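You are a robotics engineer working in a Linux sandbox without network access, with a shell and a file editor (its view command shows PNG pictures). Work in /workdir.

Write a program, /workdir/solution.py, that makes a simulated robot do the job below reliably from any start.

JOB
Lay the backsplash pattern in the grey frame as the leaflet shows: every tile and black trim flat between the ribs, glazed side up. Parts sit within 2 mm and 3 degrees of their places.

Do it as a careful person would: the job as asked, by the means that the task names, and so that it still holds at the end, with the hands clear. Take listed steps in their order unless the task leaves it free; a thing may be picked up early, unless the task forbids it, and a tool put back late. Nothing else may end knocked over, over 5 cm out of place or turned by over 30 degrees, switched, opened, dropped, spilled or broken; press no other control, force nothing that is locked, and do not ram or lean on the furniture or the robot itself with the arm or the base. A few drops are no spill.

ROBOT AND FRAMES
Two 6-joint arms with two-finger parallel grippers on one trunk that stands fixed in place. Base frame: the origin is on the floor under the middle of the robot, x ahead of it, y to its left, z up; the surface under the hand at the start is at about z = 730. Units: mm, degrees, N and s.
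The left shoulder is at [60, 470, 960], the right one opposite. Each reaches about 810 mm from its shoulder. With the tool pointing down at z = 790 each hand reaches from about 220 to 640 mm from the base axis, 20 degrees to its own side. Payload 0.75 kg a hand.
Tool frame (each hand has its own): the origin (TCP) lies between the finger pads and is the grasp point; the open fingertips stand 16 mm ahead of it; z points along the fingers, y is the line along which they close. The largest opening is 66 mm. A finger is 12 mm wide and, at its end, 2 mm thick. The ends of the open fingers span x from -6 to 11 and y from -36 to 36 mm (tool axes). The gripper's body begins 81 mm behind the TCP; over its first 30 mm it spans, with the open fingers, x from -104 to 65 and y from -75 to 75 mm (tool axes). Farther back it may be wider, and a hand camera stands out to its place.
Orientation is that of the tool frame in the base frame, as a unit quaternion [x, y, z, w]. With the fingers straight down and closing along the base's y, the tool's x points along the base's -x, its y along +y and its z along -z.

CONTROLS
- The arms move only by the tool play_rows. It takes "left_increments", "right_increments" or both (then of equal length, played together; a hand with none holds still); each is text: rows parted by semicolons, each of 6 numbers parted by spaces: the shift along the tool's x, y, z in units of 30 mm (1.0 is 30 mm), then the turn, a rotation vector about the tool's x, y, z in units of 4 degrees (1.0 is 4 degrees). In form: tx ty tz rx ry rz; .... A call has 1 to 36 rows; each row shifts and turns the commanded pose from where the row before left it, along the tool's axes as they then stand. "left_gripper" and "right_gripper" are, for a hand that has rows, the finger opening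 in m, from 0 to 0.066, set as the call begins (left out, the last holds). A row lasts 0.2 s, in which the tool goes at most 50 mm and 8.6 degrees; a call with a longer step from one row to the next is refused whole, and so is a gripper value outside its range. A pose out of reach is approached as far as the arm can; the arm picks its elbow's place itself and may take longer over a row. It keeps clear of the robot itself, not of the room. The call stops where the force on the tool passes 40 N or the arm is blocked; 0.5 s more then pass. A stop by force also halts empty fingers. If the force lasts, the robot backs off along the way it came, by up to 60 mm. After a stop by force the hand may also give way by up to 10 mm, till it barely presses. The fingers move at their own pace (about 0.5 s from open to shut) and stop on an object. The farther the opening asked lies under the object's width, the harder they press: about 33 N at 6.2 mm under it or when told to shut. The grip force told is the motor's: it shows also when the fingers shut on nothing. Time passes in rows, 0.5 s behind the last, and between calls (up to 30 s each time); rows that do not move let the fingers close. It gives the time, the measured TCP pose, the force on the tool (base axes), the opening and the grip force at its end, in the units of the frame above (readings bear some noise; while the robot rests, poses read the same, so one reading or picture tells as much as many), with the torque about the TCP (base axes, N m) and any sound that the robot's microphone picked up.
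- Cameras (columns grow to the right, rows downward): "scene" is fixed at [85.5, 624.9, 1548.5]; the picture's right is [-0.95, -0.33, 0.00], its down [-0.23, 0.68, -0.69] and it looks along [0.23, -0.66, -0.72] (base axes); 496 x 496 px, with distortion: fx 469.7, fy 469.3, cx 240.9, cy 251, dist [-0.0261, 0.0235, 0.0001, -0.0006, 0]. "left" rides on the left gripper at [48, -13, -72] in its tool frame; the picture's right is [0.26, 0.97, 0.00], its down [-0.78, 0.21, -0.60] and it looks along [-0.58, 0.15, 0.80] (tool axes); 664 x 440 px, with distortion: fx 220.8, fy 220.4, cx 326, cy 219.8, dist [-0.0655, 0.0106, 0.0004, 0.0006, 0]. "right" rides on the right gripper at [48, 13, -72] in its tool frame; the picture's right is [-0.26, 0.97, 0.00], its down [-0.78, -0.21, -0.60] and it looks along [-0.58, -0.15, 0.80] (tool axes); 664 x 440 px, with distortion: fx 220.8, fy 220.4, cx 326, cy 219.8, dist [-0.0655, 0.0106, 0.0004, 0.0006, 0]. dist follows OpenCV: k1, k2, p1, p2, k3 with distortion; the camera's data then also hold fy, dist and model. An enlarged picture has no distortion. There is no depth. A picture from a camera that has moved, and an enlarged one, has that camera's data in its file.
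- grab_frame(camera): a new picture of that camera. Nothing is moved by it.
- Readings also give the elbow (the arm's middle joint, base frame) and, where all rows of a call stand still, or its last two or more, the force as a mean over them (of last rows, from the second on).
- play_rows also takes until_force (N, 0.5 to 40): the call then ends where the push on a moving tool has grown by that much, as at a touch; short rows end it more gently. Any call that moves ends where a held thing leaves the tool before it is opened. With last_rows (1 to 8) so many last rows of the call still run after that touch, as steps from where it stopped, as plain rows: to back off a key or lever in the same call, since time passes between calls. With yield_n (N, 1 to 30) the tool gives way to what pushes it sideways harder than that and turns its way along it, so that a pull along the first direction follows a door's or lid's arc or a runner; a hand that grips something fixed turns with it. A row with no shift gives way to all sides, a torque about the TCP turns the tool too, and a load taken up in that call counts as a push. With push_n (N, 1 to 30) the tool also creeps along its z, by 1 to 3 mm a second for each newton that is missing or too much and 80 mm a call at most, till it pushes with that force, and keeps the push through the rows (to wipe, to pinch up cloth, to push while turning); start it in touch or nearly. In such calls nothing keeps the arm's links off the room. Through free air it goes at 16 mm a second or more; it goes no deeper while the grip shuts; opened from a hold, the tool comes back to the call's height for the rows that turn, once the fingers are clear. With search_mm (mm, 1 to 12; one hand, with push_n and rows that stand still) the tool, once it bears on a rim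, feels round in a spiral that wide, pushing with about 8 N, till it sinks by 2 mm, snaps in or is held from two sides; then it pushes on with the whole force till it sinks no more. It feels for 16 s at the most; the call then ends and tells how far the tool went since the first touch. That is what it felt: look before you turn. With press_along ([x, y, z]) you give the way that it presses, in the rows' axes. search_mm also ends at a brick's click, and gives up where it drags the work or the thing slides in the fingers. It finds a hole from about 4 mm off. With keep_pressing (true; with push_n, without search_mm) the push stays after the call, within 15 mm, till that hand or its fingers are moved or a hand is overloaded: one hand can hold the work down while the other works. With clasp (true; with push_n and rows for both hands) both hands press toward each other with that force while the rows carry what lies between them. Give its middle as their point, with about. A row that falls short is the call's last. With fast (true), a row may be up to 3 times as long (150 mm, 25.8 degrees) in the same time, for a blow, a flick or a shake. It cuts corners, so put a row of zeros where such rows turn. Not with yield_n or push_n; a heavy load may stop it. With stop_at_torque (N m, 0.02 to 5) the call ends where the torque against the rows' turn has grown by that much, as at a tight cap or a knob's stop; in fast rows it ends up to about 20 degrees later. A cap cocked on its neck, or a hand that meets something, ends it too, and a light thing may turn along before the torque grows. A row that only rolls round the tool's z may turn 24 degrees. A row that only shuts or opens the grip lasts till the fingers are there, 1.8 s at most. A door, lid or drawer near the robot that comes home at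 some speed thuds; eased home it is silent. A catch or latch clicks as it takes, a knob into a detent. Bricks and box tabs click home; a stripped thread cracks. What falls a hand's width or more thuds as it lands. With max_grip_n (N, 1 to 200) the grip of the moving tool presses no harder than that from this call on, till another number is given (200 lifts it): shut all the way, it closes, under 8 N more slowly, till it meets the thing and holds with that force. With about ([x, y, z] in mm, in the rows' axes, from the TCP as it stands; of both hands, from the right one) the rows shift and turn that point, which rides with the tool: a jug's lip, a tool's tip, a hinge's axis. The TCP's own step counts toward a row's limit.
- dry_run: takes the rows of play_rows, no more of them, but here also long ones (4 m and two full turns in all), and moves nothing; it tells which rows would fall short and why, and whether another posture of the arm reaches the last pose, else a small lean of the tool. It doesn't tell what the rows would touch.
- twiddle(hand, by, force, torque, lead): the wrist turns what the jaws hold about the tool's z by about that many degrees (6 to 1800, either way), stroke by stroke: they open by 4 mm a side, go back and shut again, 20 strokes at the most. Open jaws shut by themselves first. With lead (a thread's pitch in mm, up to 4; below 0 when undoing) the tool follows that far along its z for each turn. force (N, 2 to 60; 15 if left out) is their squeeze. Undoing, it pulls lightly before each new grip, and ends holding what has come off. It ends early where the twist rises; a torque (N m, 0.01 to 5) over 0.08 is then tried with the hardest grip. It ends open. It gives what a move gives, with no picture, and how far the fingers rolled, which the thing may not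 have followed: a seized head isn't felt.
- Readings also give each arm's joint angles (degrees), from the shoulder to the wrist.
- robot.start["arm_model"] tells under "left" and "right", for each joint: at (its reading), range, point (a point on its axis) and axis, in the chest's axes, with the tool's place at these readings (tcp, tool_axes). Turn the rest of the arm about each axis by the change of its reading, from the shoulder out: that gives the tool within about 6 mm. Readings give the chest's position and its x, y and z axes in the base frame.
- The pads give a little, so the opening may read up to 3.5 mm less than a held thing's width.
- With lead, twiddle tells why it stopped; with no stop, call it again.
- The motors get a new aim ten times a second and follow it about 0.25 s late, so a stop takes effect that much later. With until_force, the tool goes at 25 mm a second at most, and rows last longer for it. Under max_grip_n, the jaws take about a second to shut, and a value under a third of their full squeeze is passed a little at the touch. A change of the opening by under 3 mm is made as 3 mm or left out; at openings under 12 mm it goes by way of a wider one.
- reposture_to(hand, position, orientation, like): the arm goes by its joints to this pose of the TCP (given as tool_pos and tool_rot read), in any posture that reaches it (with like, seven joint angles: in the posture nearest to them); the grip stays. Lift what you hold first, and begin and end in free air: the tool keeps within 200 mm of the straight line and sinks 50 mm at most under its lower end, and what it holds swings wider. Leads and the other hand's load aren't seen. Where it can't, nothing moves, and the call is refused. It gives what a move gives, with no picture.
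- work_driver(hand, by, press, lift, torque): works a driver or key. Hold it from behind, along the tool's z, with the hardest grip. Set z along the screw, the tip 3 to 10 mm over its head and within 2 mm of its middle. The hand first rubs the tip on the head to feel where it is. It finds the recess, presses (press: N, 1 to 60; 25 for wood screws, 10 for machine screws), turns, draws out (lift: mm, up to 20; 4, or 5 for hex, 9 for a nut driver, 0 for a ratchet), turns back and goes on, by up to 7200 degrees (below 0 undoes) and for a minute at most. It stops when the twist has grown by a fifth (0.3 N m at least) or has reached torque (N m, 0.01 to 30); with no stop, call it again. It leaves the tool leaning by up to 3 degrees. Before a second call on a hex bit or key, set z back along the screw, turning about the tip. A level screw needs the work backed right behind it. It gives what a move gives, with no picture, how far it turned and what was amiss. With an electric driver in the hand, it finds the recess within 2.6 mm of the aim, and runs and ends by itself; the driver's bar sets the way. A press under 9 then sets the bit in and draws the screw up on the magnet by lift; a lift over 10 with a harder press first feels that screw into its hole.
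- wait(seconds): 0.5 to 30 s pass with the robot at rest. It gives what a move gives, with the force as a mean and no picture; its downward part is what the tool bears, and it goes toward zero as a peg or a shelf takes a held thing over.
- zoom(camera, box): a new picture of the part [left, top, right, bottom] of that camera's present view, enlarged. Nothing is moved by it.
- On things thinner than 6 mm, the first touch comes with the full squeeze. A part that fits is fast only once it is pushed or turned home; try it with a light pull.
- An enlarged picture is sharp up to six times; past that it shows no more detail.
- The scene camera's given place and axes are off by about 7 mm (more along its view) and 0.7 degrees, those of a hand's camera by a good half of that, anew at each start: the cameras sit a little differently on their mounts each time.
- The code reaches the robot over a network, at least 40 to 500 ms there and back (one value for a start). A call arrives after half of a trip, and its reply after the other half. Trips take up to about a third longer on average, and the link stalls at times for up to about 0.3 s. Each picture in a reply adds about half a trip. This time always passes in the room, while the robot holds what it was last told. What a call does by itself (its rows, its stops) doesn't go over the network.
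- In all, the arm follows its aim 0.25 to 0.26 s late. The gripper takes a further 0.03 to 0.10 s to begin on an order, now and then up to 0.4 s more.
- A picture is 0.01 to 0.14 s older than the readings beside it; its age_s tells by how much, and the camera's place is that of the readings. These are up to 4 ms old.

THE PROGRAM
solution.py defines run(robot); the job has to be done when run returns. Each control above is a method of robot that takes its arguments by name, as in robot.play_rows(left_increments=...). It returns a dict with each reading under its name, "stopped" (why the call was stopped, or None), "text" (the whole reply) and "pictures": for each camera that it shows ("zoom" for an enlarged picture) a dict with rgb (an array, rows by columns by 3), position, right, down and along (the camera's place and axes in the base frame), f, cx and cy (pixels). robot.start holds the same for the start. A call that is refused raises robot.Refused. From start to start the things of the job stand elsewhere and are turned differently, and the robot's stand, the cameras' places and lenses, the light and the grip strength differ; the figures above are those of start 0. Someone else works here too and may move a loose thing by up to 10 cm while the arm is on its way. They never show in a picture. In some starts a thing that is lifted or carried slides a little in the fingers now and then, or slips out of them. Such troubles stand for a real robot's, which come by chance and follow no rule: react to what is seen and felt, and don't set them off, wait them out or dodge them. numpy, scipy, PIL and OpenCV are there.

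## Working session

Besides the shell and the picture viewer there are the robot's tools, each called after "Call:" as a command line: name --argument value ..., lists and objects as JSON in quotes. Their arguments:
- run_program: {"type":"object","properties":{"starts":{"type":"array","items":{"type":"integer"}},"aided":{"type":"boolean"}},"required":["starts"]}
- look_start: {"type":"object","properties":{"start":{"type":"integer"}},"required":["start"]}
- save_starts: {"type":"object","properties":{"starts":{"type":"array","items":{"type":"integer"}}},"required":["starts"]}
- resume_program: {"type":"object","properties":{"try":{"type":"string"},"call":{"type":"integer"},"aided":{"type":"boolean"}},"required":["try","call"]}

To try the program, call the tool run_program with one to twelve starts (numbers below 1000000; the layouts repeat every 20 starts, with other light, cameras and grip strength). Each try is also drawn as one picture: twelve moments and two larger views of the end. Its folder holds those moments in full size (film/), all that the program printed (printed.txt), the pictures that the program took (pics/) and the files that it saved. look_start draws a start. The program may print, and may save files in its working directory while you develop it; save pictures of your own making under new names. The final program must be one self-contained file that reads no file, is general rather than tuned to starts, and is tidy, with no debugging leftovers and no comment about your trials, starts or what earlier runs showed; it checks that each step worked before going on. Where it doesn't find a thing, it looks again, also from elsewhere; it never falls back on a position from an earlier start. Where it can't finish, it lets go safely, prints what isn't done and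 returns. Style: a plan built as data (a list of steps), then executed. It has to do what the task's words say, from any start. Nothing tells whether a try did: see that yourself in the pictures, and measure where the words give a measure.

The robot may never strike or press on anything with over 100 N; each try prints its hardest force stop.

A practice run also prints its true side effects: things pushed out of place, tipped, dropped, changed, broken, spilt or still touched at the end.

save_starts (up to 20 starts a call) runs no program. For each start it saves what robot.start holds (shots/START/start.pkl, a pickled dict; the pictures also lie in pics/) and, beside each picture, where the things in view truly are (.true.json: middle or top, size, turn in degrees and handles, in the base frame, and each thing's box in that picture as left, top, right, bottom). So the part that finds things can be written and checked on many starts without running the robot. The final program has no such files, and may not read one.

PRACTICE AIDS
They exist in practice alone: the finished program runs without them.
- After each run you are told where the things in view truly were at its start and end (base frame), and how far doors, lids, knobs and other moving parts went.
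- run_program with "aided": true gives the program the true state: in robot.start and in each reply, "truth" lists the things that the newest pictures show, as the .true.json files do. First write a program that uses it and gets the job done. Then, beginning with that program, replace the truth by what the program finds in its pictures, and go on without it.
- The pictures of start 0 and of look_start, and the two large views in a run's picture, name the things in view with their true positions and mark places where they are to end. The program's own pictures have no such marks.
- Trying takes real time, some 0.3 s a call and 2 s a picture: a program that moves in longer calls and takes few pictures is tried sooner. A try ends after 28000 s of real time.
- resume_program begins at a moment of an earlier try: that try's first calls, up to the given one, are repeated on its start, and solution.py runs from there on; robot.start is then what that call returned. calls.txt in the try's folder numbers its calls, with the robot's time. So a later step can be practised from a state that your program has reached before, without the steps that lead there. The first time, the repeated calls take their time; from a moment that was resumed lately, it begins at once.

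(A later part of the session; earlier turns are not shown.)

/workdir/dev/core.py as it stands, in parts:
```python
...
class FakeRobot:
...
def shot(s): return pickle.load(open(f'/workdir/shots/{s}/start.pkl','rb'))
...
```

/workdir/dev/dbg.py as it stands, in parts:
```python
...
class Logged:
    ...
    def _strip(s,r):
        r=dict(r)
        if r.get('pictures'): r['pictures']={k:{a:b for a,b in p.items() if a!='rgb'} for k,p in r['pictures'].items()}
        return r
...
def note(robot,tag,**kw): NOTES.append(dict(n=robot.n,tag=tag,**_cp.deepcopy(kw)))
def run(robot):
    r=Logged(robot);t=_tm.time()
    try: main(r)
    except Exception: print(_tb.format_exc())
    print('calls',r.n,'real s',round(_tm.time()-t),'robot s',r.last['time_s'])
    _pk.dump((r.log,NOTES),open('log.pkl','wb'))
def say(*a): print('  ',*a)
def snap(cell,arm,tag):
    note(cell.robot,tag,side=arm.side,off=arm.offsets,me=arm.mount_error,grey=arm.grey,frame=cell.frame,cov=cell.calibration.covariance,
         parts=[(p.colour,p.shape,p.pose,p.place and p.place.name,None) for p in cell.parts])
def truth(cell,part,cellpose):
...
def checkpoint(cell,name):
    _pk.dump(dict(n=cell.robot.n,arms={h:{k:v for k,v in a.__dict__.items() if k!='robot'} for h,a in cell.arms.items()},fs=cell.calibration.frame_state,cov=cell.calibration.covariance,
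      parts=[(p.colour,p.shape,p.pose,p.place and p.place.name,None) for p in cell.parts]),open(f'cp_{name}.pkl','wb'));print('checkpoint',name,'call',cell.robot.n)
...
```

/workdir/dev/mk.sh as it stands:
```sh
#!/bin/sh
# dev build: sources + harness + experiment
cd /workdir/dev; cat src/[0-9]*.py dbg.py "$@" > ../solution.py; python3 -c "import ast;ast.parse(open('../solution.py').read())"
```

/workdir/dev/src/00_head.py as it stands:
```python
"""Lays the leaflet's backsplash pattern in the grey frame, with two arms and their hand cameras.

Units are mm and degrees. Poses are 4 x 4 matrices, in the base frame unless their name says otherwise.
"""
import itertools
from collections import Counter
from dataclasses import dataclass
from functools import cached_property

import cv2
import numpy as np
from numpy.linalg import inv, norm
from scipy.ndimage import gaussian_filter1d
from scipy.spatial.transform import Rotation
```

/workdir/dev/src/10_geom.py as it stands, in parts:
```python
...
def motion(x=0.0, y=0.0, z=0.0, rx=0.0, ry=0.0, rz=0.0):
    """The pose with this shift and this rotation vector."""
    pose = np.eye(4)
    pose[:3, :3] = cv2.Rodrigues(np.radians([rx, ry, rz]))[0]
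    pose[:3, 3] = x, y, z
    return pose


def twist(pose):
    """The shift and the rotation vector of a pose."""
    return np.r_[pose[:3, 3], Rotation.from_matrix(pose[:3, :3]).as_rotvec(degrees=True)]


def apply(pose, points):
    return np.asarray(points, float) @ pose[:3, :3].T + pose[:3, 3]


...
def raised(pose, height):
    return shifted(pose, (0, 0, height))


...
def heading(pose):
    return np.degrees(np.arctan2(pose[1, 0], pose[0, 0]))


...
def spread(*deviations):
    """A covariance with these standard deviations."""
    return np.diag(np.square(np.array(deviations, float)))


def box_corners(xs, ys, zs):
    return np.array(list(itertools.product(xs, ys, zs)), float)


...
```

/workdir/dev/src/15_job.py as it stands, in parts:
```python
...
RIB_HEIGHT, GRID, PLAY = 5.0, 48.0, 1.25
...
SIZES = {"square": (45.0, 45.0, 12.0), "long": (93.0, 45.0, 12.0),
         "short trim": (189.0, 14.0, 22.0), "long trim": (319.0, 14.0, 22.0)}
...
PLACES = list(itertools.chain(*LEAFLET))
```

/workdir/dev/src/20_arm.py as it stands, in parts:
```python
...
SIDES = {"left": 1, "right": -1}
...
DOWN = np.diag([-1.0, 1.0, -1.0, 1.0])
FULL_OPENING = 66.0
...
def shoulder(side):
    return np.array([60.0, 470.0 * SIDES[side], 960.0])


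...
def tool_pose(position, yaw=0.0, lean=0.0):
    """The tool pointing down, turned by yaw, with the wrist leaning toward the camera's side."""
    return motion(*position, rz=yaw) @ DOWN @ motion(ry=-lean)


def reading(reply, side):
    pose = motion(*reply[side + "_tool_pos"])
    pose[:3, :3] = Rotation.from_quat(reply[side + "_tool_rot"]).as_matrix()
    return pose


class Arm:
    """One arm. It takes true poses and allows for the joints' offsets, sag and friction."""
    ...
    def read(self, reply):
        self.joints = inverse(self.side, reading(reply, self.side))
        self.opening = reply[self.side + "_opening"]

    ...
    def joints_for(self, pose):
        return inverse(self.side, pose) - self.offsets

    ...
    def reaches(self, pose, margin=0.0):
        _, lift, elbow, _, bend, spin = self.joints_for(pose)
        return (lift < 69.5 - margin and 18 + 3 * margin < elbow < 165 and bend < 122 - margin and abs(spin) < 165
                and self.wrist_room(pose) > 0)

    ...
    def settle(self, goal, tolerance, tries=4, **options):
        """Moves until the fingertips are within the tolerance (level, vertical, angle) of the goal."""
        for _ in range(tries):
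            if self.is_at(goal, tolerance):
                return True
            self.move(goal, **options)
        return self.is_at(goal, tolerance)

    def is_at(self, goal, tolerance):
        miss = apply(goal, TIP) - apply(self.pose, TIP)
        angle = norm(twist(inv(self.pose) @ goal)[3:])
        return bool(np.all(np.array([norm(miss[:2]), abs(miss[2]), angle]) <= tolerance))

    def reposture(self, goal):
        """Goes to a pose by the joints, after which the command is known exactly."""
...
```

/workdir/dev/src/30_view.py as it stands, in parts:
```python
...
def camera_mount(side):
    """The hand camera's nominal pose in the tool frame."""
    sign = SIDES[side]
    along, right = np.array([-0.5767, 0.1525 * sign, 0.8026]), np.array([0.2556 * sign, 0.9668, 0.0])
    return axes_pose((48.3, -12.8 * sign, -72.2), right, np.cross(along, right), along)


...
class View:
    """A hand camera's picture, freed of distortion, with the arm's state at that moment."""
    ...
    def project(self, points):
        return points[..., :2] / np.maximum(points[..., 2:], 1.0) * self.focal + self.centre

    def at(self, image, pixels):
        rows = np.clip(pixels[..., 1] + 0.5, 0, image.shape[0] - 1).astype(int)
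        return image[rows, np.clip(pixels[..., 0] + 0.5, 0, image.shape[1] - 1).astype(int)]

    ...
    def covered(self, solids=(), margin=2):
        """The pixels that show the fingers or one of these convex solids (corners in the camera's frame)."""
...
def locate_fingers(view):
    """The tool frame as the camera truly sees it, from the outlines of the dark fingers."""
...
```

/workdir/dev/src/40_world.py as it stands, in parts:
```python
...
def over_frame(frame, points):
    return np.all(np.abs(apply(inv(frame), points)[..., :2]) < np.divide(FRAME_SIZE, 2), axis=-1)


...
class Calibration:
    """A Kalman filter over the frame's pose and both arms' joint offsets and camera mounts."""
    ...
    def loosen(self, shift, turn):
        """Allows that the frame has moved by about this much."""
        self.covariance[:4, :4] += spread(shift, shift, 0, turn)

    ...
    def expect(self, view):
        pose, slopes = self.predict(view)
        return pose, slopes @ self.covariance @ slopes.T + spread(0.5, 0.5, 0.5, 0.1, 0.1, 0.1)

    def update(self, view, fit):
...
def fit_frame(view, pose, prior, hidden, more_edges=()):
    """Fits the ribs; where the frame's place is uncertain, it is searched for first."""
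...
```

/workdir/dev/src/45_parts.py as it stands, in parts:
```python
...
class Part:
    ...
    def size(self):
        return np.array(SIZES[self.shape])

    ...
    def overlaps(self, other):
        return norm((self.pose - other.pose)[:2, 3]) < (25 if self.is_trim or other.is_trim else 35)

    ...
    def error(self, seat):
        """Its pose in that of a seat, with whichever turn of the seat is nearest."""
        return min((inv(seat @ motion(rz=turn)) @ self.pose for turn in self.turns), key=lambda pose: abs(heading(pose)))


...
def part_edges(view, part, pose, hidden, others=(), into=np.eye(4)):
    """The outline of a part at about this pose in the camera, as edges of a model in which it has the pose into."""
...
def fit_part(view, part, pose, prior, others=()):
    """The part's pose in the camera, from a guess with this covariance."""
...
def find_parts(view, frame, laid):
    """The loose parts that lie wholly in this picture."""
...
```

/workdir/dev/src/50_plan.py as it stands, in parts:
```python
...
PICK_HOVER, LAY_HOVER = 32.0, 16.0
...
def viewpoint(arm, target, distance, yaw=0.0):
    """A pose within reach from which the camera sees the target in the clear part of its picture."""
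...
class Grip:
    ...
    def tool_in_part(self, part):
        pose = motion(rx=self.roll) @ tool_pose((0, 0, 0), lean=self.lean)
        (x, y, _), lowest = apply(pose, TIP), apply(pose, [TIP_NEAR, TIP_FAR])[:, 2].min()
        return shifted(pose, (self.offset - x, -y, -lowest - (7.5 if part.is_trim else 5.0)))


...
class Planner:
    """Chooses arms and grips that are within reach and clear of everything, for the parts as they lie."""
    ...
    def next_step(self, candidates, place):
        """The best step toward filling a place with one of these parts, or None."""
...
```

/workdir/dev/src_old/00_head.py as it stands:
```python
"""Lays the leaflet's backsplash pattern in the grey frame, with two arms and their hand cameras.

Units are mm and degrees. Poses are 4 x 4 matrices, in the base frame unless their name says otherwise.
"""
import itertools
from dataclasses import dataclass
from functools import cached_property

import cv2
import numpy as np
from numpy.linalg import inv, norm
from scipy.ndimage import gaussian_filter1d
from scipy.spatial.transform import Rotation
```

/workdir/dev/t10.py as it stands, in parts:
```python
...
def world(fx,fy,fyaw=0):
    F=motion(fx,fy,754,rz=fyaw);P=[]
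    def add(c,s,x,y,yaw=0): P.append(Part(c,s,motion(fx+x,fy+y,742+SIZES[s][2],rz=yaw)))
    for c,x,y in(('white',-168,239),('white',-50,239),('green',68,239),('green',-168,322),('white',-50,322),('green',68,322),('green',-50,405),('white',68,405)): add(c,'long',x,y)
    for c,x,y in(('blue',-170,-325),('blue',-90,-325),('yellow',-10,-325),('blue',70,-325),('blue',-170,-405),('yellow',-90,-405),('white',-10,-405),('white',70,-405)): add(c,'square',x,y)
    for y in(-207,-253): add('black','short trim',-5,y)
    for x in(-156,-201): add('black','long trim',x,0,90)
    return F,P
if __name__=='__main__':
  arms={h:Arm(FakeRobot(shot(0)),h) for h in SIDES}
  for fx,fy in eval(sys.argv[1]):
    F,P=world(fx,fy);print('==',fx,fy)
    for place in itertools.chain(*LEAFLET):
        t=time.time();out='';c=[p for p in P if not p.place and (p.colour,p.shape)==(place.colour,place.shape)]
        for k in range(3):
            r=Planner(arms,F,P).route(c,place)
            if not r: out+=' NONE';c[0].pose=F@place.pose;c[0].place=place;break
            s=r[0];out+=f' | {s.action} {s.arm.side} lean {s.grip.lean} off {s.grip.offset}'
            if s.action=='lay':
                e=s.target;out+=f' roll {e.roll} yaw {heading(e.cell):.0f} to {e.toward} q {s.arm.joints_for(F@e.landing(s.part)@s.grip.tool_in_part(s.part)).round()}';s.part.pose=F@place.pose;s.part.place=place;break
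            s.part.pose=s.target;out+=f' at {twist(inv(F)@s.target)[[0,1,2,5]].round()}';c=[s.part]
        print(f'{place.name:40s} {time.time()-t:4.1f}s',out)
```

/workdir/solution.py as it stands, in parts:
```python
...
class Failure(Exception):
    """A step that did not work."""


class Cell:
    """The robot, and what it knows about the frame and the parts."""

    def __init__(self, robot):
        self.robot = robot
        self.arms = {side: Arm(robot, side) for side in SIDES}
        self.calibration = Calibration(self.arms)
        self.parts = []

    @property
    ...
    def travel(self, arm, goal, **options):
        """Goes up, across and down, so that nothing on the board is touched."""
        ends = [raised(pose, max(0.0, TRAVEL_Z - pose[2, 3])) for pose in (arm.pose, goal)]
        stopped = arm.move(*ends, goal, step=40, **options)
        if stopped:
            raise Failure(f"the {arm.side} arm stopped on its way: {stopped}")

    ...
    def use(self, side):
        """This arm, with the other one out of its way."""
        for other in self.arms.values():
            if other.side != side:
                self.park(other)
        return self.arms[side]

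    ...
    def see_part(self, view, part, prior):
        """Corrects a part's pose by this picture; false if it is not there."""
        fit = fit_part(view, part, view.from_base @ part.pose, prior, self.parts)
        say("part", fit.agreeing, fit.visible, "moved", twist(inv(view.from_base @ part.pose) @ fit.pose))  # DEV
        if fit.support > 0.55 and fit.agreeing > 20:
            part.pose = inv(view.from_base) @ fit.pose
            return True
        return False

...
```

```bash
cd /workdir/dev; cat > src/60_cell.py <<'E'


# ---------------------------------------------------------------- looking

TRAVEL_Z = 832.0
FLOOR_SPOTS = box_corners(np.arange(-1.5, 2) * GRID, np.arange(-2.5, 3) * GRID, (0,))
# Where the cameras look for loose parts, from the frame's middle: first the likely spots, then the whole board.
LIKELY_SPOTS = [(-170, -40), (-110, -340), (-60, -230), (10, -360), (-110, 340), (-60, 250), (30, 330)]
BOARD_SPOTS = list(itertools.product((-180, -60, 60), range(-420, 421, 105)))
# How far a seated part's corners may seem to be from their places: along, across and in height.
SEATED = np.array([PLAY + 0.9, PLAY + 0.9, 2.4])


class Failure(Exception):
    """A step that did not work."""


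class Cell:
    """The robot, and what it knows about the frame and the parts."""

    def __init__(self, robot):
        self.robot = robot
        self.arms = {side: Arm(robot, side) for side in SIDES}
        self.calibration = Calibration(self.arms)
        self.parts = []

    @property
    def frame(self):
        return self.calibration.frame

    @property
    def laid(self):
        return [part for part in self.parts if part.place]

    @property
    def missing(self):
        return Counter(place.kind for place in PLACES) - Counter(part.kind for part in self.parts)

    def look(self, arm, tag=""):
        view = View(arm, self.robot.grab_frame(camera=arm.side)["pictures"][arm.side])
        snap(self, arm, tag)  # DEV
        return view

    def travel(self, arm, goal, **options):
        """Goes up, across and down, so that nothing on the board is touched."""
        if not arm.command_known and not arm.move(raised(arm.pose, max(0.0, 890 - arm.pose[2, 3])), free=False):
            arm.reposture(arm.pose)
        ends = [raised(pose, max(0.0, TRAVEL_Z - pose[2, 3])) for pose in (arm.pose, goal)]
        stopped = arm.move(*ends, goal, step=40, **options)
        if stopped:
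            raise Failure(f"the {arm.side} arm stopped on its way: {stopped}")

    def park(self, arm):
        if norm((arm.pose - parking(arm.side))[:3, 3]) > 30:
            self.travel(arm, parking(arm.side))

    def use(self, side):
        """This arm, with the other one out of its way."""
        for other in self.arms.values():
            if other.side != side:
                self.park(other)
        return self.arms[side]

    def look_at(self, target, distance, yaw=0.0, side=None):
        """A picture of this point, by the given or else the nearer arm; None if neither can get a view of it."""
        for arm in sorted(self.arms.values(), key=lambda arm: (arm.side != side, norm(target - shoulder(arm.side)))):
            pose = viewpoint(arm, target, distance, yaw)
            if pose is not None:
                self.travel(self.use(arm.side), pose, opening=FULL_OPENING)
                return self.look(arm, "at")
        return None

    def see_frame(self, view):
        """Corrects the calibration by the ribs and the laid tiles; gives the frame's pose in this picture, or None."""
        pose, prior = self.calibration.expect(view)
        hidden = view.covered([apply(view.from_base @ part.pose, part.corners(1.0)) for part in self.parts])
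        loose = view.covered([apply(view.from_base @ part.pose, part.corners(2.0))
                              for part in self.parts if not part.place])
        tiles = [part_edges(view, part, pose @ part.place.pose, loose, self.laid, part.place.pose)
                 for part in self.laid if not part.is_trim]
        fit = fit_frame(view, pose, prior, hidden, tiles)
        say("frame", view.arm.side, fit.agreeing, fit.visible, "moved", twist(inv(pose) @ fit.pose))  # DEV
        if fit.support < 0.55 or fit.agreeing < 60:
            return None
        surprise = twist(inv(pose) @ fit.pose)[[0, 1, 5]]
        if np.any(np.abs(surprise) > 3 * np.sqrt(np.diag(prior)[[0, 1, 5]])):
            self.calibration.loosen(norm(surprise[:2]), abs(surprise[2]))
        self.calibration.update(view, fit)
        for part in self.laid:
            part.pose = self.frame @ part.place.pose
        return inv(view.from_base) @ fit.pose

    def see_part(self, view, part, prior, with_end=False):
        """Corrects a part's pose by this picture; false if it is not there."""
        fit = fit_part(view, part, view.from_base @ part.pose, prior, self.parts)
        say("part", fit.agreeing, fit.visible, "moved", twist(inv(view.from_base @ part.pose) @ fit.pose), fit.information[0, 0].round())  # DEV
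        if fit.support < 0.55 or fit.agreeing < 20 or with_end and fit.information[0, 0] < 3:
            return False
        part.pose = inv(view.from_base) @ fit.pose
        return True

    def is_seated(self, view, frame, part, place):
        """Whether this picture, with the frame's pose in it, shows the part flat in its place."""
        if frame is None or not self.see_part(view, part, spread(2, 2, 2, 3, 3, 2)):
            return False
        corners = part.corners()[::2]
        say("SEAT", place.name, np.abs(apply(part.error(frame @ place.pose), corners) - corners).max(0), twist(part.error(frame @ place.pose)), truth(self, part, place.pose))  # DEV
        return bool(np.all(np.abs(apply(part.error(frame @ place.pose), corners) - corners) < SEATED))

    def view_of_place(self, place, side=None):
        """A picture that shows the whole of a place, and the frame's pose in it."""
        distance = 110 + 0.4 * SIZES[place.shape][0]
        view = self.look_at(apply(self.frame, (place.x, place.y, 10)), distance, side=side)
        return view, view and self.see_frame(view)

    def calibrate(self):
        """Finds the frame, and from its ribs how the arms and their cameras truly stand."""
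        views = [View(arm, self.robot.start["pictures"][side]) for side, arm in self.arms.items()]
        for view in views:
            view.arm.mount_error = twist(camera_mount(view.arm.side) @ locate_fingers(view).pose)
        seen = inv(views[0].from_base) @ fit_frame(views[0], *self.calibration.expect(views[0]), views[0].covered()).pose
        self.calibration.frame_state[:2] = seen[:2, 3]
        self.calibration.covariance[:2, :2] = spread(20, 20)
        for arm in self.arms.values():
            arm.reposture(parking(arm.side))
        for side, sign in SIDES.items():
            for (x, y), distance, yaw in (((-40, 40), 200, -10), ((-20, 70), 170, -70), ((-60, 20), 150, 10)):
                view = self.look_at(apply(self.frame, (x, y * sign, 0)), distance, yaw * sign, side)
                if self.see_frame(view) is not None and view.arm.grey is None:
                    floor = view.project(apply(view.from_base @ self.frame, FLOOR_SPOTS))
                    view.arm.grey = np.median(view.at(view.rgb, floor[~view.at(view.covered(), floor)]), 0)

    def survey(self, near=None):
        """Looks over the board, from this point outward, until every part is accounted for."""
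        spots = [apply(self.frame, (*spot, 0)) for spot in LIKELY_SPOTS + BOARD_SPOTS]
        if near is not None:
            spots = sorted(spots + [near], key=lambda spot: norm(spot - near))
        for spot in spots:
            if not self.missing:
                break
            view = self.look_at(spot, 330)
            for part in find_parts(view, self.frame, self.laid) if view else ():
                say("   found", part.colour, part.shape, twist(part.pose))  # DEV
                self.parts = [other for other in self.parts if other.place or not other.overlaps(part)] + [part]
        say("survey missing", dict(self.missing), len(self.parts))  # DEV
E
cat > src/70_hand.py <<'E'


# ---------------------------------------------------------------- handling

class Hand:
    """An arm at work on one step."""

    def __init__(self, cell, step, failures):
        self.cell, self.step, self.part, self.failures = cell, step, step.part, failures
        self.arm = cell.use(step.arm.side)
        self.frame, self.origin, self.in_tool = cell.frame, None, None

    @property
    def holds(self):
        return abs(self.arm.opening - (self.part.size[1] - 1)) < 2.5 + abs(self.step.grip.roll) / 8

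    def tool_for(self, pose):
        return pose @ inv(self.in_tool)

    def follow(self):
        if self.in_tool is not None:
            self.part.pose = self.arm.pose @ self.in_tool

    def move(self, *waypoints, **options):
        stopped = self.arm.move(*waypoints, **options)
        self.follow()
        if stopped:
            raise Failure(f"the {self.arm.side} arm stopped: {stopped}")

    def carry(self, goal):
        try:
            self.cell.travel(self.arm, goal)
        finally:
            self.follow()

    def pick(self):
        cell, arm, part, grip = self.cell, self.arm, self.part, self.step.grip
        part.pose = part.pose @ motion(rz=self.step.turn)
        prior = spread(5, 5, 1.5, 0.3, 0.2, 3) if part.is_trim else spread(5, 5, 3, 0.7, 0.7, 3)

        def grasp(height=0.0):
            return raised(part.pose @ grip.tool_in_part(part), height)

        def find(with_end=False):
            if not cell.see_part(cell.look(arm, "pick"), part, prior, with_end):
                raise Failure("the part is no longer where it was seen")

        over_end = raised(part.pose @ replace(grip, offset=30 - part.size[0] / 2).tool_in_part(part), 50)
        if part.is_trim and arm.reaches(over_end):
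            cell.travel(arm, over_end, opening=part.size[1] + grip.room)
            find(with_end=True)
            prior[0, 0] = 0.3
            self.move(grasp(50), grasp(PICK_HOVER))
        else:
            cell.travel(arm, grasp(PICK_HOVER), opening=part.size[1] + grip.room)
        find()
        self.move(grasp(12))
        find()
        self.move(grasp(), step=6)
        arm.settle(grasp(), (2.5, 1.0, 2.0))
        say("grasp miss", twist(inv(grasp()) @ arm.pose))  # DEV
        reached = arm.is_at(grasp(), (5.0, 2.5, 4.0))
        if reached:
            arm.grip(0)
        if not (reached and self.holds):
            self.failures[arm.side, grip] += 1
            raise Failure("the fingers did not get hold of the part")
        held, self.origin = inv(arm.pose) @ part.pose, arm.pose
        self.in_tool = motion(held[0, 3], 0, held[2, 3], ry=np.degrees(np.arctan2(-held[0, 2], -held[2, 2]))) @ DOWN
        self.move(raised(arm.pose, 25))
        self.see_held(cell.look(arm, "lifted"))

    def see_held(self, view):
        """Corrects how the part sits between the fingers."""
        if not self.holds:
            raise Failure("the part has left the fingers")
        prior = spread(4, 0.7, 1.0, 0.7, 1.5, 0.7) if self.part.is_trim else spread(3, 0.7, 2, 1, 3, 1)
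        fit = fit_part(view, self.part, view.from_tool @ self.in_tool, prior)
        say("held", fit.agreeing, fit.visible, "moved", twist(inv(view.from_tool @ self.in_tool) @ fit.pose), self.arm.opening)  # DEV
        if fit.support > 0.5:
            self.in_tool = inv(view.from_tool) @ fit.pose
        self.follow()

    def look(self, tag=""):
        """Measures the held part and the frame in one picture; false if the frame does not show in it."""
        view = self.cell.look(self.arm, tag)
        self.see_held(view)
        frame = self.cell.see_frame(view)
        self.frame = self.cell.frame if frame is None else frame
        self.follow()
        return frame is not None

    def release(self):
        self.arm.grip(self.part.size[1] + (14 if self.part.is_trim else 8))
        self.in_tool = None
        self.move(raised(self.arm.pose, 35), step=12, free=False)

    def let_go(self):
        """After a failure: puts back what is still held, and comes clear."""
        if self.in_tool is not None and self.holds:
            self.carry(raised(self.origin, LAY_HOVER))
            self.move(self.origin, step=6, free=False)
        self.release()

    def put_down(self):
        rest = self.step.rest
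        self.carry(raised(self.tool_for(rest), LAY_HOVER))
        if over_frame(self.frame, rest[:3, 3]):
            self.look("rest")
        self.move(raised(self.tool_for(rest), 5))
        self.move(raised(self.tool_for(rest), -2), free=False, step=4)
        self.release()
        self.part.pose = rest

    def tool_at(self, gap):
        return self.tool_for(self.frame @ self.step.entry.pose(self.part, gap))

    def gap(self):
        """How far the part is from home in its corner of the ribs: along, across and above."""
        entry = self.step.entry
        corner = entry.corner(self.part)
        edge = np.array([corner, corner * (-1, 1, 1)])
        gaps = (apply(inv(self.frame @ entry.seat) @ self.part.pose, edge) - edge) * (*-entry.toward, 1)
        return np.array([gaps[0, 0], gaps[:, 1].max(), gaps[:, 2].min()])

    def draw_in(self):
        """Slides the part home in small steps, barely touching. True once a picture shows it there."""
        ride, home = (0.0, np.array([0.3, 0.6, 1.5])) if self.part.is_trim else (0.8, np.array([0.5, 0.5, 2.5]))
        urge = np.zeros(3)
        for _ in range(10):
            gap = self.gap()
            if np.all(gap < home):
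                self.look("seated")
                say("gap seated", self.gap())  # DEV
                if np.all(self.gap() < home + 0.3):
                    return True
                continue
            apart = gap > home
            aim = np.where(apart, np.maximum(gap - 3, -0.7) - urge, np.clip(gap, -1.3, 0) - 0.2)
            aim[2] = ride - urge[2]
            if gap[2] > 4 and urge[2] < 2:
                aim[:2] = np.clip(gap[:2], 1.2, self.step.entry.slack)
            self.move(self.tool_at(aim), step=3, free=False)
            stuck = apart & (self.gap() > gap - 0.4)
            urge = np.where(stuck, np.minimum(urge + 0.8, 3.2), urge * apart / 2)
            say("gap", self.gap(), "aimed", aim, twist(inv(self.frame @ self.step.entry.pose(self.part, gap)) @ self.part.pose)[3:], self.arm.lead)  # DEV
        return False

    def lay(self, place):
        """Lowers the part beside its corner of the ribs, draws it home, lets go and looks whether it lies flat."""
        cell, part, entry = self.cell, self.part, self.step.entry
        self.carry(self.tool_at((*entry.slack, LAY_HOVER + 6 * part.is_trim)))
        if not self.look("hover"):
            raise Failure("the frame is no longer where it was seen")
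        say("gap hover", self.gap(), "aim", entry.slack)  # DEV
        for _ in range(3):
            self.arm.settle(self.tool_at((*entry.slack, 9)), (1.2, 1.5, 0.8))
            self.follow()
            say("gap above", self.gap())  # DEV
            self.move(self.tool_at((*entry.slack, 0.5)), step=4, free=False)
            self.look("landed")
            say("gap landed", self.gap(), twist(inv(self.frame @ entry.pose(part, (0, 0, 0))) @ part.pose)[3:], self.arm.lead)  # DEV
            if self.draw_in():
                break
        self.release()
        part.pose = cell.frame @ entry.seat
        view = None if part.is_trim else cell.look(self.arm, "laid")
        if (view and cell.is_seated(view, cell.see_frame(view), part, place)
                or cell.is_seated(*cell.view_of_place(place, self.arm.side), part, place)):
            part.place, part.pose = place, cell.frame @ place.pose
        else:
            self.failures[self.arm.side, entry.direction] += 1
            say("NOT SEATED")  # DEV
E
cat > src/80_run.py <<'E'


# ---------------------------------------------------------------- the plan

def fill(cell, place):
    """Brings a part to this place, and starts afresh from whatever goes wrong on the way."""
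    failures, trouble = Counter(), "it does not lie flat"
    for _ in range(8):
        loose = [part for part in cell.parts if part.kind == place.kind and not part.place]
        strays = [part for part in loose if over_frame(cell.frame, part.pose[:3, 3])]
        step = loose and Planner(cell.arms, cell.frame, cell.parts, failures).next_step(strays or loose, place)
        if not step:
            raise Failure("there is no such part within reach")
        say("STEP", place.name, step.arm.side, step.grip, "call", cell.robot.n, step.entry and (step.entry.toward, step.entry.roll, heading(step.entry.seat)))  # DEV
        hand = Hand(cell, step, failures)
        try:
            hand.pick()
            if step.entry:
                hand.lay(place)
            else:
                hand.put_down()
        except Failure as failure:
            trouble = str(failure)
            print(f"{place.name}: {trouble}")
            hand.let_go()
            cell.parts.remove(step.part)
            cell.survey(near=step.part.pose[:3, 3])
        if step.part.place:
            return
    raise Failure(trouble)


def check_pattern(cell):
    """Looks at every laid part once more, and lays again any that is out of its place."""
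    unchecked = cell.laid
    while unchecked:
        part = unchecked.pop(0)
        view, frame = cell.view_of_place(part.place)
        if cell.is_seated(view, frame, part, part.place):
            unchecked = [other for other in unchecked if other.is_trim or norm((other.pose - part.pose)[:2, 3]) > 110
                         or not cell.is_seated(view, frame, other, other.place)]
        else:
            place, part.place = part.place, None
            fill(cell, place)


PLAN = [("find the frame", Cell.calibrate, ()),
        ("find the parts", Cell.survey, ()),
        *((f"lay the {place.name}", fill, (place,)) for place in PLACES),
        ("check the pattern", check_pattern, ())]


def run(robot):
    cell = Cell(robot)
    for number, (name, action, arguments) in enumerate(PLAN):
        try:
            action(cell, *arguments)
            checkpoint(cell, number)  # DEV
        except (Failure, robot.Refused) as failure:
            print(f"Could not {name}: {failure}. Not done: {', '.join(step[0] for step in PLAN[number:])}.")
            break
    for arm in cell.arms.values():
        cell.park(arm)
E
python3 - <<'E'
s=open('src/00_head.py').read().replace('import dataclass','import dataclass, replace');open('src/00_head.py','w').write(s)
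s=open('src/20_arm.py').read().replace('''def reading(''','''def parking(side):
    return tool_pose((340, 440 * SIDES[side], 930))


def reading(''');open('src/20_arm.py','w').write(s)
s=open('dbg.py').read().replace('def run(robot):\n','main=run\ndef run(robot):\n');open('dbg.py','w').write(s)
s=open('t10.py').read()
s=s[:s.index("if __name__")]+'''if __name__=='__main__':
  arms={h:Arm(FakeRobot(shot(0)),h) for h in SIDES}
  for fx,fy in eval(sys.argv[1]):
    F,P=world(fx,fy);print('==',fx,fy)
    for place in PLACES:
        t=time.time();out='';c=[p for p in P if not p.place and p.kind==place.kind]
        for k in range(3):
            s=Planner(arms,F,P,Counter()).next_step(c,place)
            if not s: out+=' NONE';c[0].pose=F@place.pose;c[0].place=place;break
            g=s.grip;out+=f' | {s.arm.side} {g.lean}/{g.offset}/{g.roll}/{g.room}'
            if s.entry:
                e=s.entry;out+=f' roll {e.roll} yaw {heading(e.seat):.0f} to {e.toward} q {s.arm.joints_for(F@e.pose(s.part,(0,0,0))@g.tool_in_part(s.part)).round()[[1,2,4,5]]}';s.part.pose=F@place.pose;s.part.place=place;break
            s.part.pose=s.rest;out+=f' at {twist(inv(F)@s.rest)[[0,1,2,5]].round()}';c=[s.part]
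        if len(sys.argv)>2 or 'trim' in place.name or 'NONE' in out or ' at ' in out: print(f'{place.name[-22:]:22s} {time.time()-t:4.1f}s',out)
'''
open('t10.py','w').write(s)
E
python3 t10.py "[(405,-60),(405,40),(455,90),(505,-10),(555,90),(555,40)]"
```

```text
== 405 -60
ile at row 3, column 4  0.7s  | left 0/0/0.0/14.0 at [-72.  60.  24.   0.] | right 0/0/0.0/14.0 roll 13 yaw 0 to [ 1 -1] q [36. 94. 44. 37.]
ile at row 2, column 6  0.5s  | left 0/0/0.0/14.0 at [-72.  60.  24.   0.] | right 0/0/0.0/14.0 roll 13 yaw 0 to [ 1 -1] q [ 32. 101.  43.  21.]
left trim               0.2s  | right 0/-45/0.0/14.0 roll 15 yaw 0 to [ 1 -1] q [63. 39. 66. 56.]
right trim              0.2s  | right 0/0/0.0/14.0 roll 12 yaw 0 to [1 1] q [37. 90. 62. 46.]
far trim                0.3s  | right 0/0/0.0/14.0 roll 12 yaw 90 to [1 1] q [ 59.  46.  67. -41.]
near trim               1.4s  | left 0/0/15/8.0 at [-161.    0.   10.   90.] | right 0/0/0.0/14.0 roll 12 yaw 90 to [ 1 -1] q [ 43.  78.  67. -40.]
== 405 40
ile at row 1, column 1  1.3s  | right 0/0/0.0/14.0 at [-84. -48.  17.  90.] | left 0/0/0.0/14.0 roll 10 yaw 0 to [1 1] q [ 45.  74.  60. -25.]
ile at row 1, column 2  1.1s  | right 0/0/0.0/14.0 at [-84. -48.  17.  90.] | left 0/0/0.0/14.0 roll 10 yaw -90 to [-1 -1] q [44. 77. 49. 45.]
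ile at row 2, column 6  0.8s  | left 0/0/0.0/14.0 at [-72. -36.  24.   0.] | right 0/0/0.0/14.0 roll 13 yaw 0 to [ 1 -1] q [41. 82. 50. 35.]
left trim               1.2s  | right 0/0/0.0/14.0 at [-48. -36.  34.  90.] | left 0/0/0.0/14.0 roll 12 yaw 0 to [ 1 -1] q [ 39.  86.  64. -47.]
right trim              0.8s  | right 0/0/0.0/14.0 roll 12 yaw 0 to [1 1] q [49. 66. 75. 52.]
far trim                1.2s  | left 0/0/0.0/14.0 roll 12 yaw -90 to [ 1 -1] q [64. 36. 72. 40.]
near trim               3.5s  | left 0/0/15/8.0 at [-161.    0.   10.   90.] | right 0/0/0.0/14.0 roll 12 yaw 90 to [ 1 -1] q [ 64.  37.  86. -31.]
== 455 90
ile at row 1, column 1  1.4s  | right 0/0/0.0/14.0 at [-36. -96.  17.  90.] | left 0/0/0.0/14.0 roll 10 yaw 0 to [1 1] q [ 49.  66.  65. -19.]
ile at row 1, column 2  2.0s  | right 0/0/0.0/14.0 at [-36. -96.  17.  90.] | left 0/0/0.0/14.0 roll 10 yaw -90 to [-1 -1] q [46. 74. 50. 54.]
ile at row 1, column 3  1.4s  | right 0/0/0.0/14.0 at [-36. -96.  17.  90.] | left 0/0/0.0/14.0 roll 10 yaw -90 to [-1 -1] q [51. 62. 55. 50.]
ile at row 1, column 4  1.2s  | right 0/0/0.0/14.0 at [-36. -96.  17.  90.] | left 0/0/0.0/14.0 roll 10 yaw -90 to [-1 -1] q [59. 46. 64. 47.]
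ile at row 3, column 2  1.9s  | right 0/0/0.0/14.0 at [-36. -96.  17.  90.] | left 0/0/0.0/14.0 roll 13 yaw 0 to [1 1] q [ 38.  90.  51. -22.]
ile at row 2, column 6  1.9s  | left 0/0/0.0/14.0 at [ -84. -120.   17.  -90.] | right 0/0/0.0/14.0 roll 13 yaw 0 to [ 1 -1] q [55. 54. 63. 39.]
left trim               2.8s  | right 0/0/0.0/14.0 at [-48. -96.  34.  90.] | left 0/0/0.0/14.0 roll 12 yaw 0 to [ 1 -1] q [ 40.  84.  64. -40.]
right trim              0.5s  | right 8/0/0.0/14.0 roll 12 yaw 0 to [1 1] q [63. 39. 83. 52.]
far trim                1.1s  | left 0/0/0.0/14.0 roll 12 yaw -90 to [ 1 -1] q [65. 34. 72. 47.]
near trim               0.5s  | left 0/0/0.0/14.0 roll 12 yaw -90 to [1 1] q [44. 75. 69. 45.]
== 505 -10
ile at row 1, column 1  1.1s  | right 0/0/0.0/14.0 at [-84.   0.  17.  90.] | left 0/0/0.0/14.0 roll 10 yaw -90 to [-1 -1] q [63. 38. 67. 54.]
ile at row 1, column 2  0.9s  | right 0/0/0.0/14.0 at [-84.   0.  17.  90.] | left 16/0/0.0/14.0 roll 10 yaw -90 to [-1 -1] q [62. 43. 56. 63.]
ile at row 3, column 4  1.7s  | left 0/0/0.0/14.0 at [-72.  24.  24.   0.] | right 8/0/0.0/14.0 roll 13 yaw 0 to [ 1 -1] q [50. 65. 52. 43.]
ile at row 2, column 6  0.7s  | left 0/0/0.0/14.0 at [-72.  12.  24. 180.] | right 0/0/0.0/14.0 roll 13 yaw 0 to [ 1 -1] q [50. 65. 61. 26.]
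left trim               0.9s  | right 0/0/0.0/14.0 at [-48. -12.  34. -90.] | left 0/-45/0.0/14.0 roll 12 yaw 0 to [ 1 -1] q [ 53.  59.  77. -45.]
right trim              0.2s  | right 0/0/0.0/14.0 roll 12 yaw 0 to [1 1] q [58. 48. 82. 40.]
far trim                0.6s  | right 8/-110/0.0/14.0 roll 15 yaw 90 to [1 1] q [ 63.  39.  61. -57.]
near trim               0.3s  | right 8/0/0.0/14.0 roll 12 yaw 90 to [ 1 -1] q [ 61.  42.  79. -44.]
== 555 90
ile at row 1, column 1  2.5s  | right 22/0/0.0/14.0 at [-84. -48.  17.  90.] | left 0/0/0.0/14.0 roll 10 yaw -90 to [-1 -1] q [61. 44. 64. 65.]
ile at row 1, column 2  1.4s  | right 22/0/0.0/14.0 at [-84. -48.  17.  90.] | left 0/0/0.0/14.0 roll 17 yaw -90 to [-1 -1] q [60. 45. 57. 58.]
ile at row 1, column 3  2.2s  | right 22/0/0.0/14.0 at [-84. -48.  17.  90.] | left 8/0/0.0/14.0 roll 17 yaw -90 to [-1 -1] q [64. 38. 56. 60.]
ile at row 1, column 4  2.0s  | right 16/0/0.0/14.0 at [-36. -96.  17.  30.] | left 22/0/0.0/14.0 roll 21 yaw -90 to [-1 -1] q [63. 45. 42. 72.]
ile at row 1, column 5  2.1s  | right 16/0/0.0/14.0 at [-36. -96.  17.  30.] | left 31/0/0.0/14.0 roll 21 yaw 0 to [-1  1] q [ 66.  42.  33. -57.]
ile at row 3, column 2  1.1s  | right 22/0/0.0/14.0 at [-84. -48.  17.  90.] | left 0/0/0.0/14.0 roll 13 yaw 0 to [1 1] q [ 54.  58.  67. -22.]
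ile at row 2, column 6  1.0s  | left 16/0/0.0/14.0 at [ -84. -120.   17.  -75.] | right 16/0/0.0/14.0 roll 13 yaw 0 to [ 1 -1] q [66. 35. 61. 43.]
left trim               1.2s  | right 16/-45/0.0/14.0 at [-48. -60.  34.  90.] | left 0/-45/0.0/14.0 roll 12 yaw 0 to [ 1 -1] q [ 48.  68.  71. -35.]
right trim              0.2s  | right 31/0/0.0/14.0 roll 12 yaw 0 to [1 1] q [68. 33. 70. 55.]
far trim                0.4s  | left 8/-110/0.0/14.0 roll 15 yaw -90 to [ 1 -1] q [65. 35. 63. 67.]
near trim               0.4s  | left 0/0/0.0/14.0 roll 12 yaw -90 to [1 1] q [61. 42. 86. 50.]
== 555 40
ile at row 1, column 1  1.4s  | right 8/0/0.0/14.0 at [-84. -48.  17.  90.] | left 16/0/0.0/14.0 roll 10 yaw 0 to [-1  1] q [ 56.  55.  46. -32.]
ile at row 1, column 2  1.3s  | right 8/0/0.0/14.0 at [-84. -48.  17.  90.] | left 16/0/0.0/14.0 roll 13 yaw -90 to [-1 -1] q [65. 38. 57. 69.]
ile at row 1, column 3  1.7s  | right 8/0/0.0/14.0 at [-84. -48.  17.  90.] | left 16/0/0.0/14.0 roll 21 yaw -90 to [-1 -1] q [65. 38. 48. 63.]
ile at row 1, column 4  1.6s  | right 8/0/0.0/14.0 at [-84. -48.  17.  90.] | left 31/0/0.0/14.0 roll 21 yaw 0 to [-1  1] q [ 66.  41.  34. -57.]
ile at row 3, column 2  1.6s  | right 22/0/0.0/14.0 at [-84.   0.  17.  90.] | left 0/0/0.0/14.0 roll 13 yaw 0 to [1 1] q [ 61.  44.  73. -28.]
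ile at row 2, column 6  0.9s  | left 16/0/0.0/14.0 at [-72. -36.  24.   0.] | right 16/0/0.0/14.0 roll 13 yaw 0 to [ 1 -1] q [55. 55. 51. 38.]
left trim               1.3s  | right 16/-45/0.0/14.0 at [-48. -12.  34.  90.] | left 0/-45/0.0/14.0 roll 12 yaw 0 to [ 1 -1] q [ 54.  55.  78. -38.]
right trim              0.3s  | right 16/0/0.0/14.0 roll 12 yaw 0 to [1 1] q [69. 28. 80. 44.]
far trim                0.4s  | left 8/-110/0.0/14.0 roll 22 yaw -90 to [ 1 -1] q [65. 37. 56. 60.]
near trim               0.4s  | left 8/0/0.0/14.0 roll 12 yaw -90 to [1 1] q [67. 30. 86. 48.]
```

```bash
cd /workdir/dev; ./mk.sh
```

```text
(no output)
```

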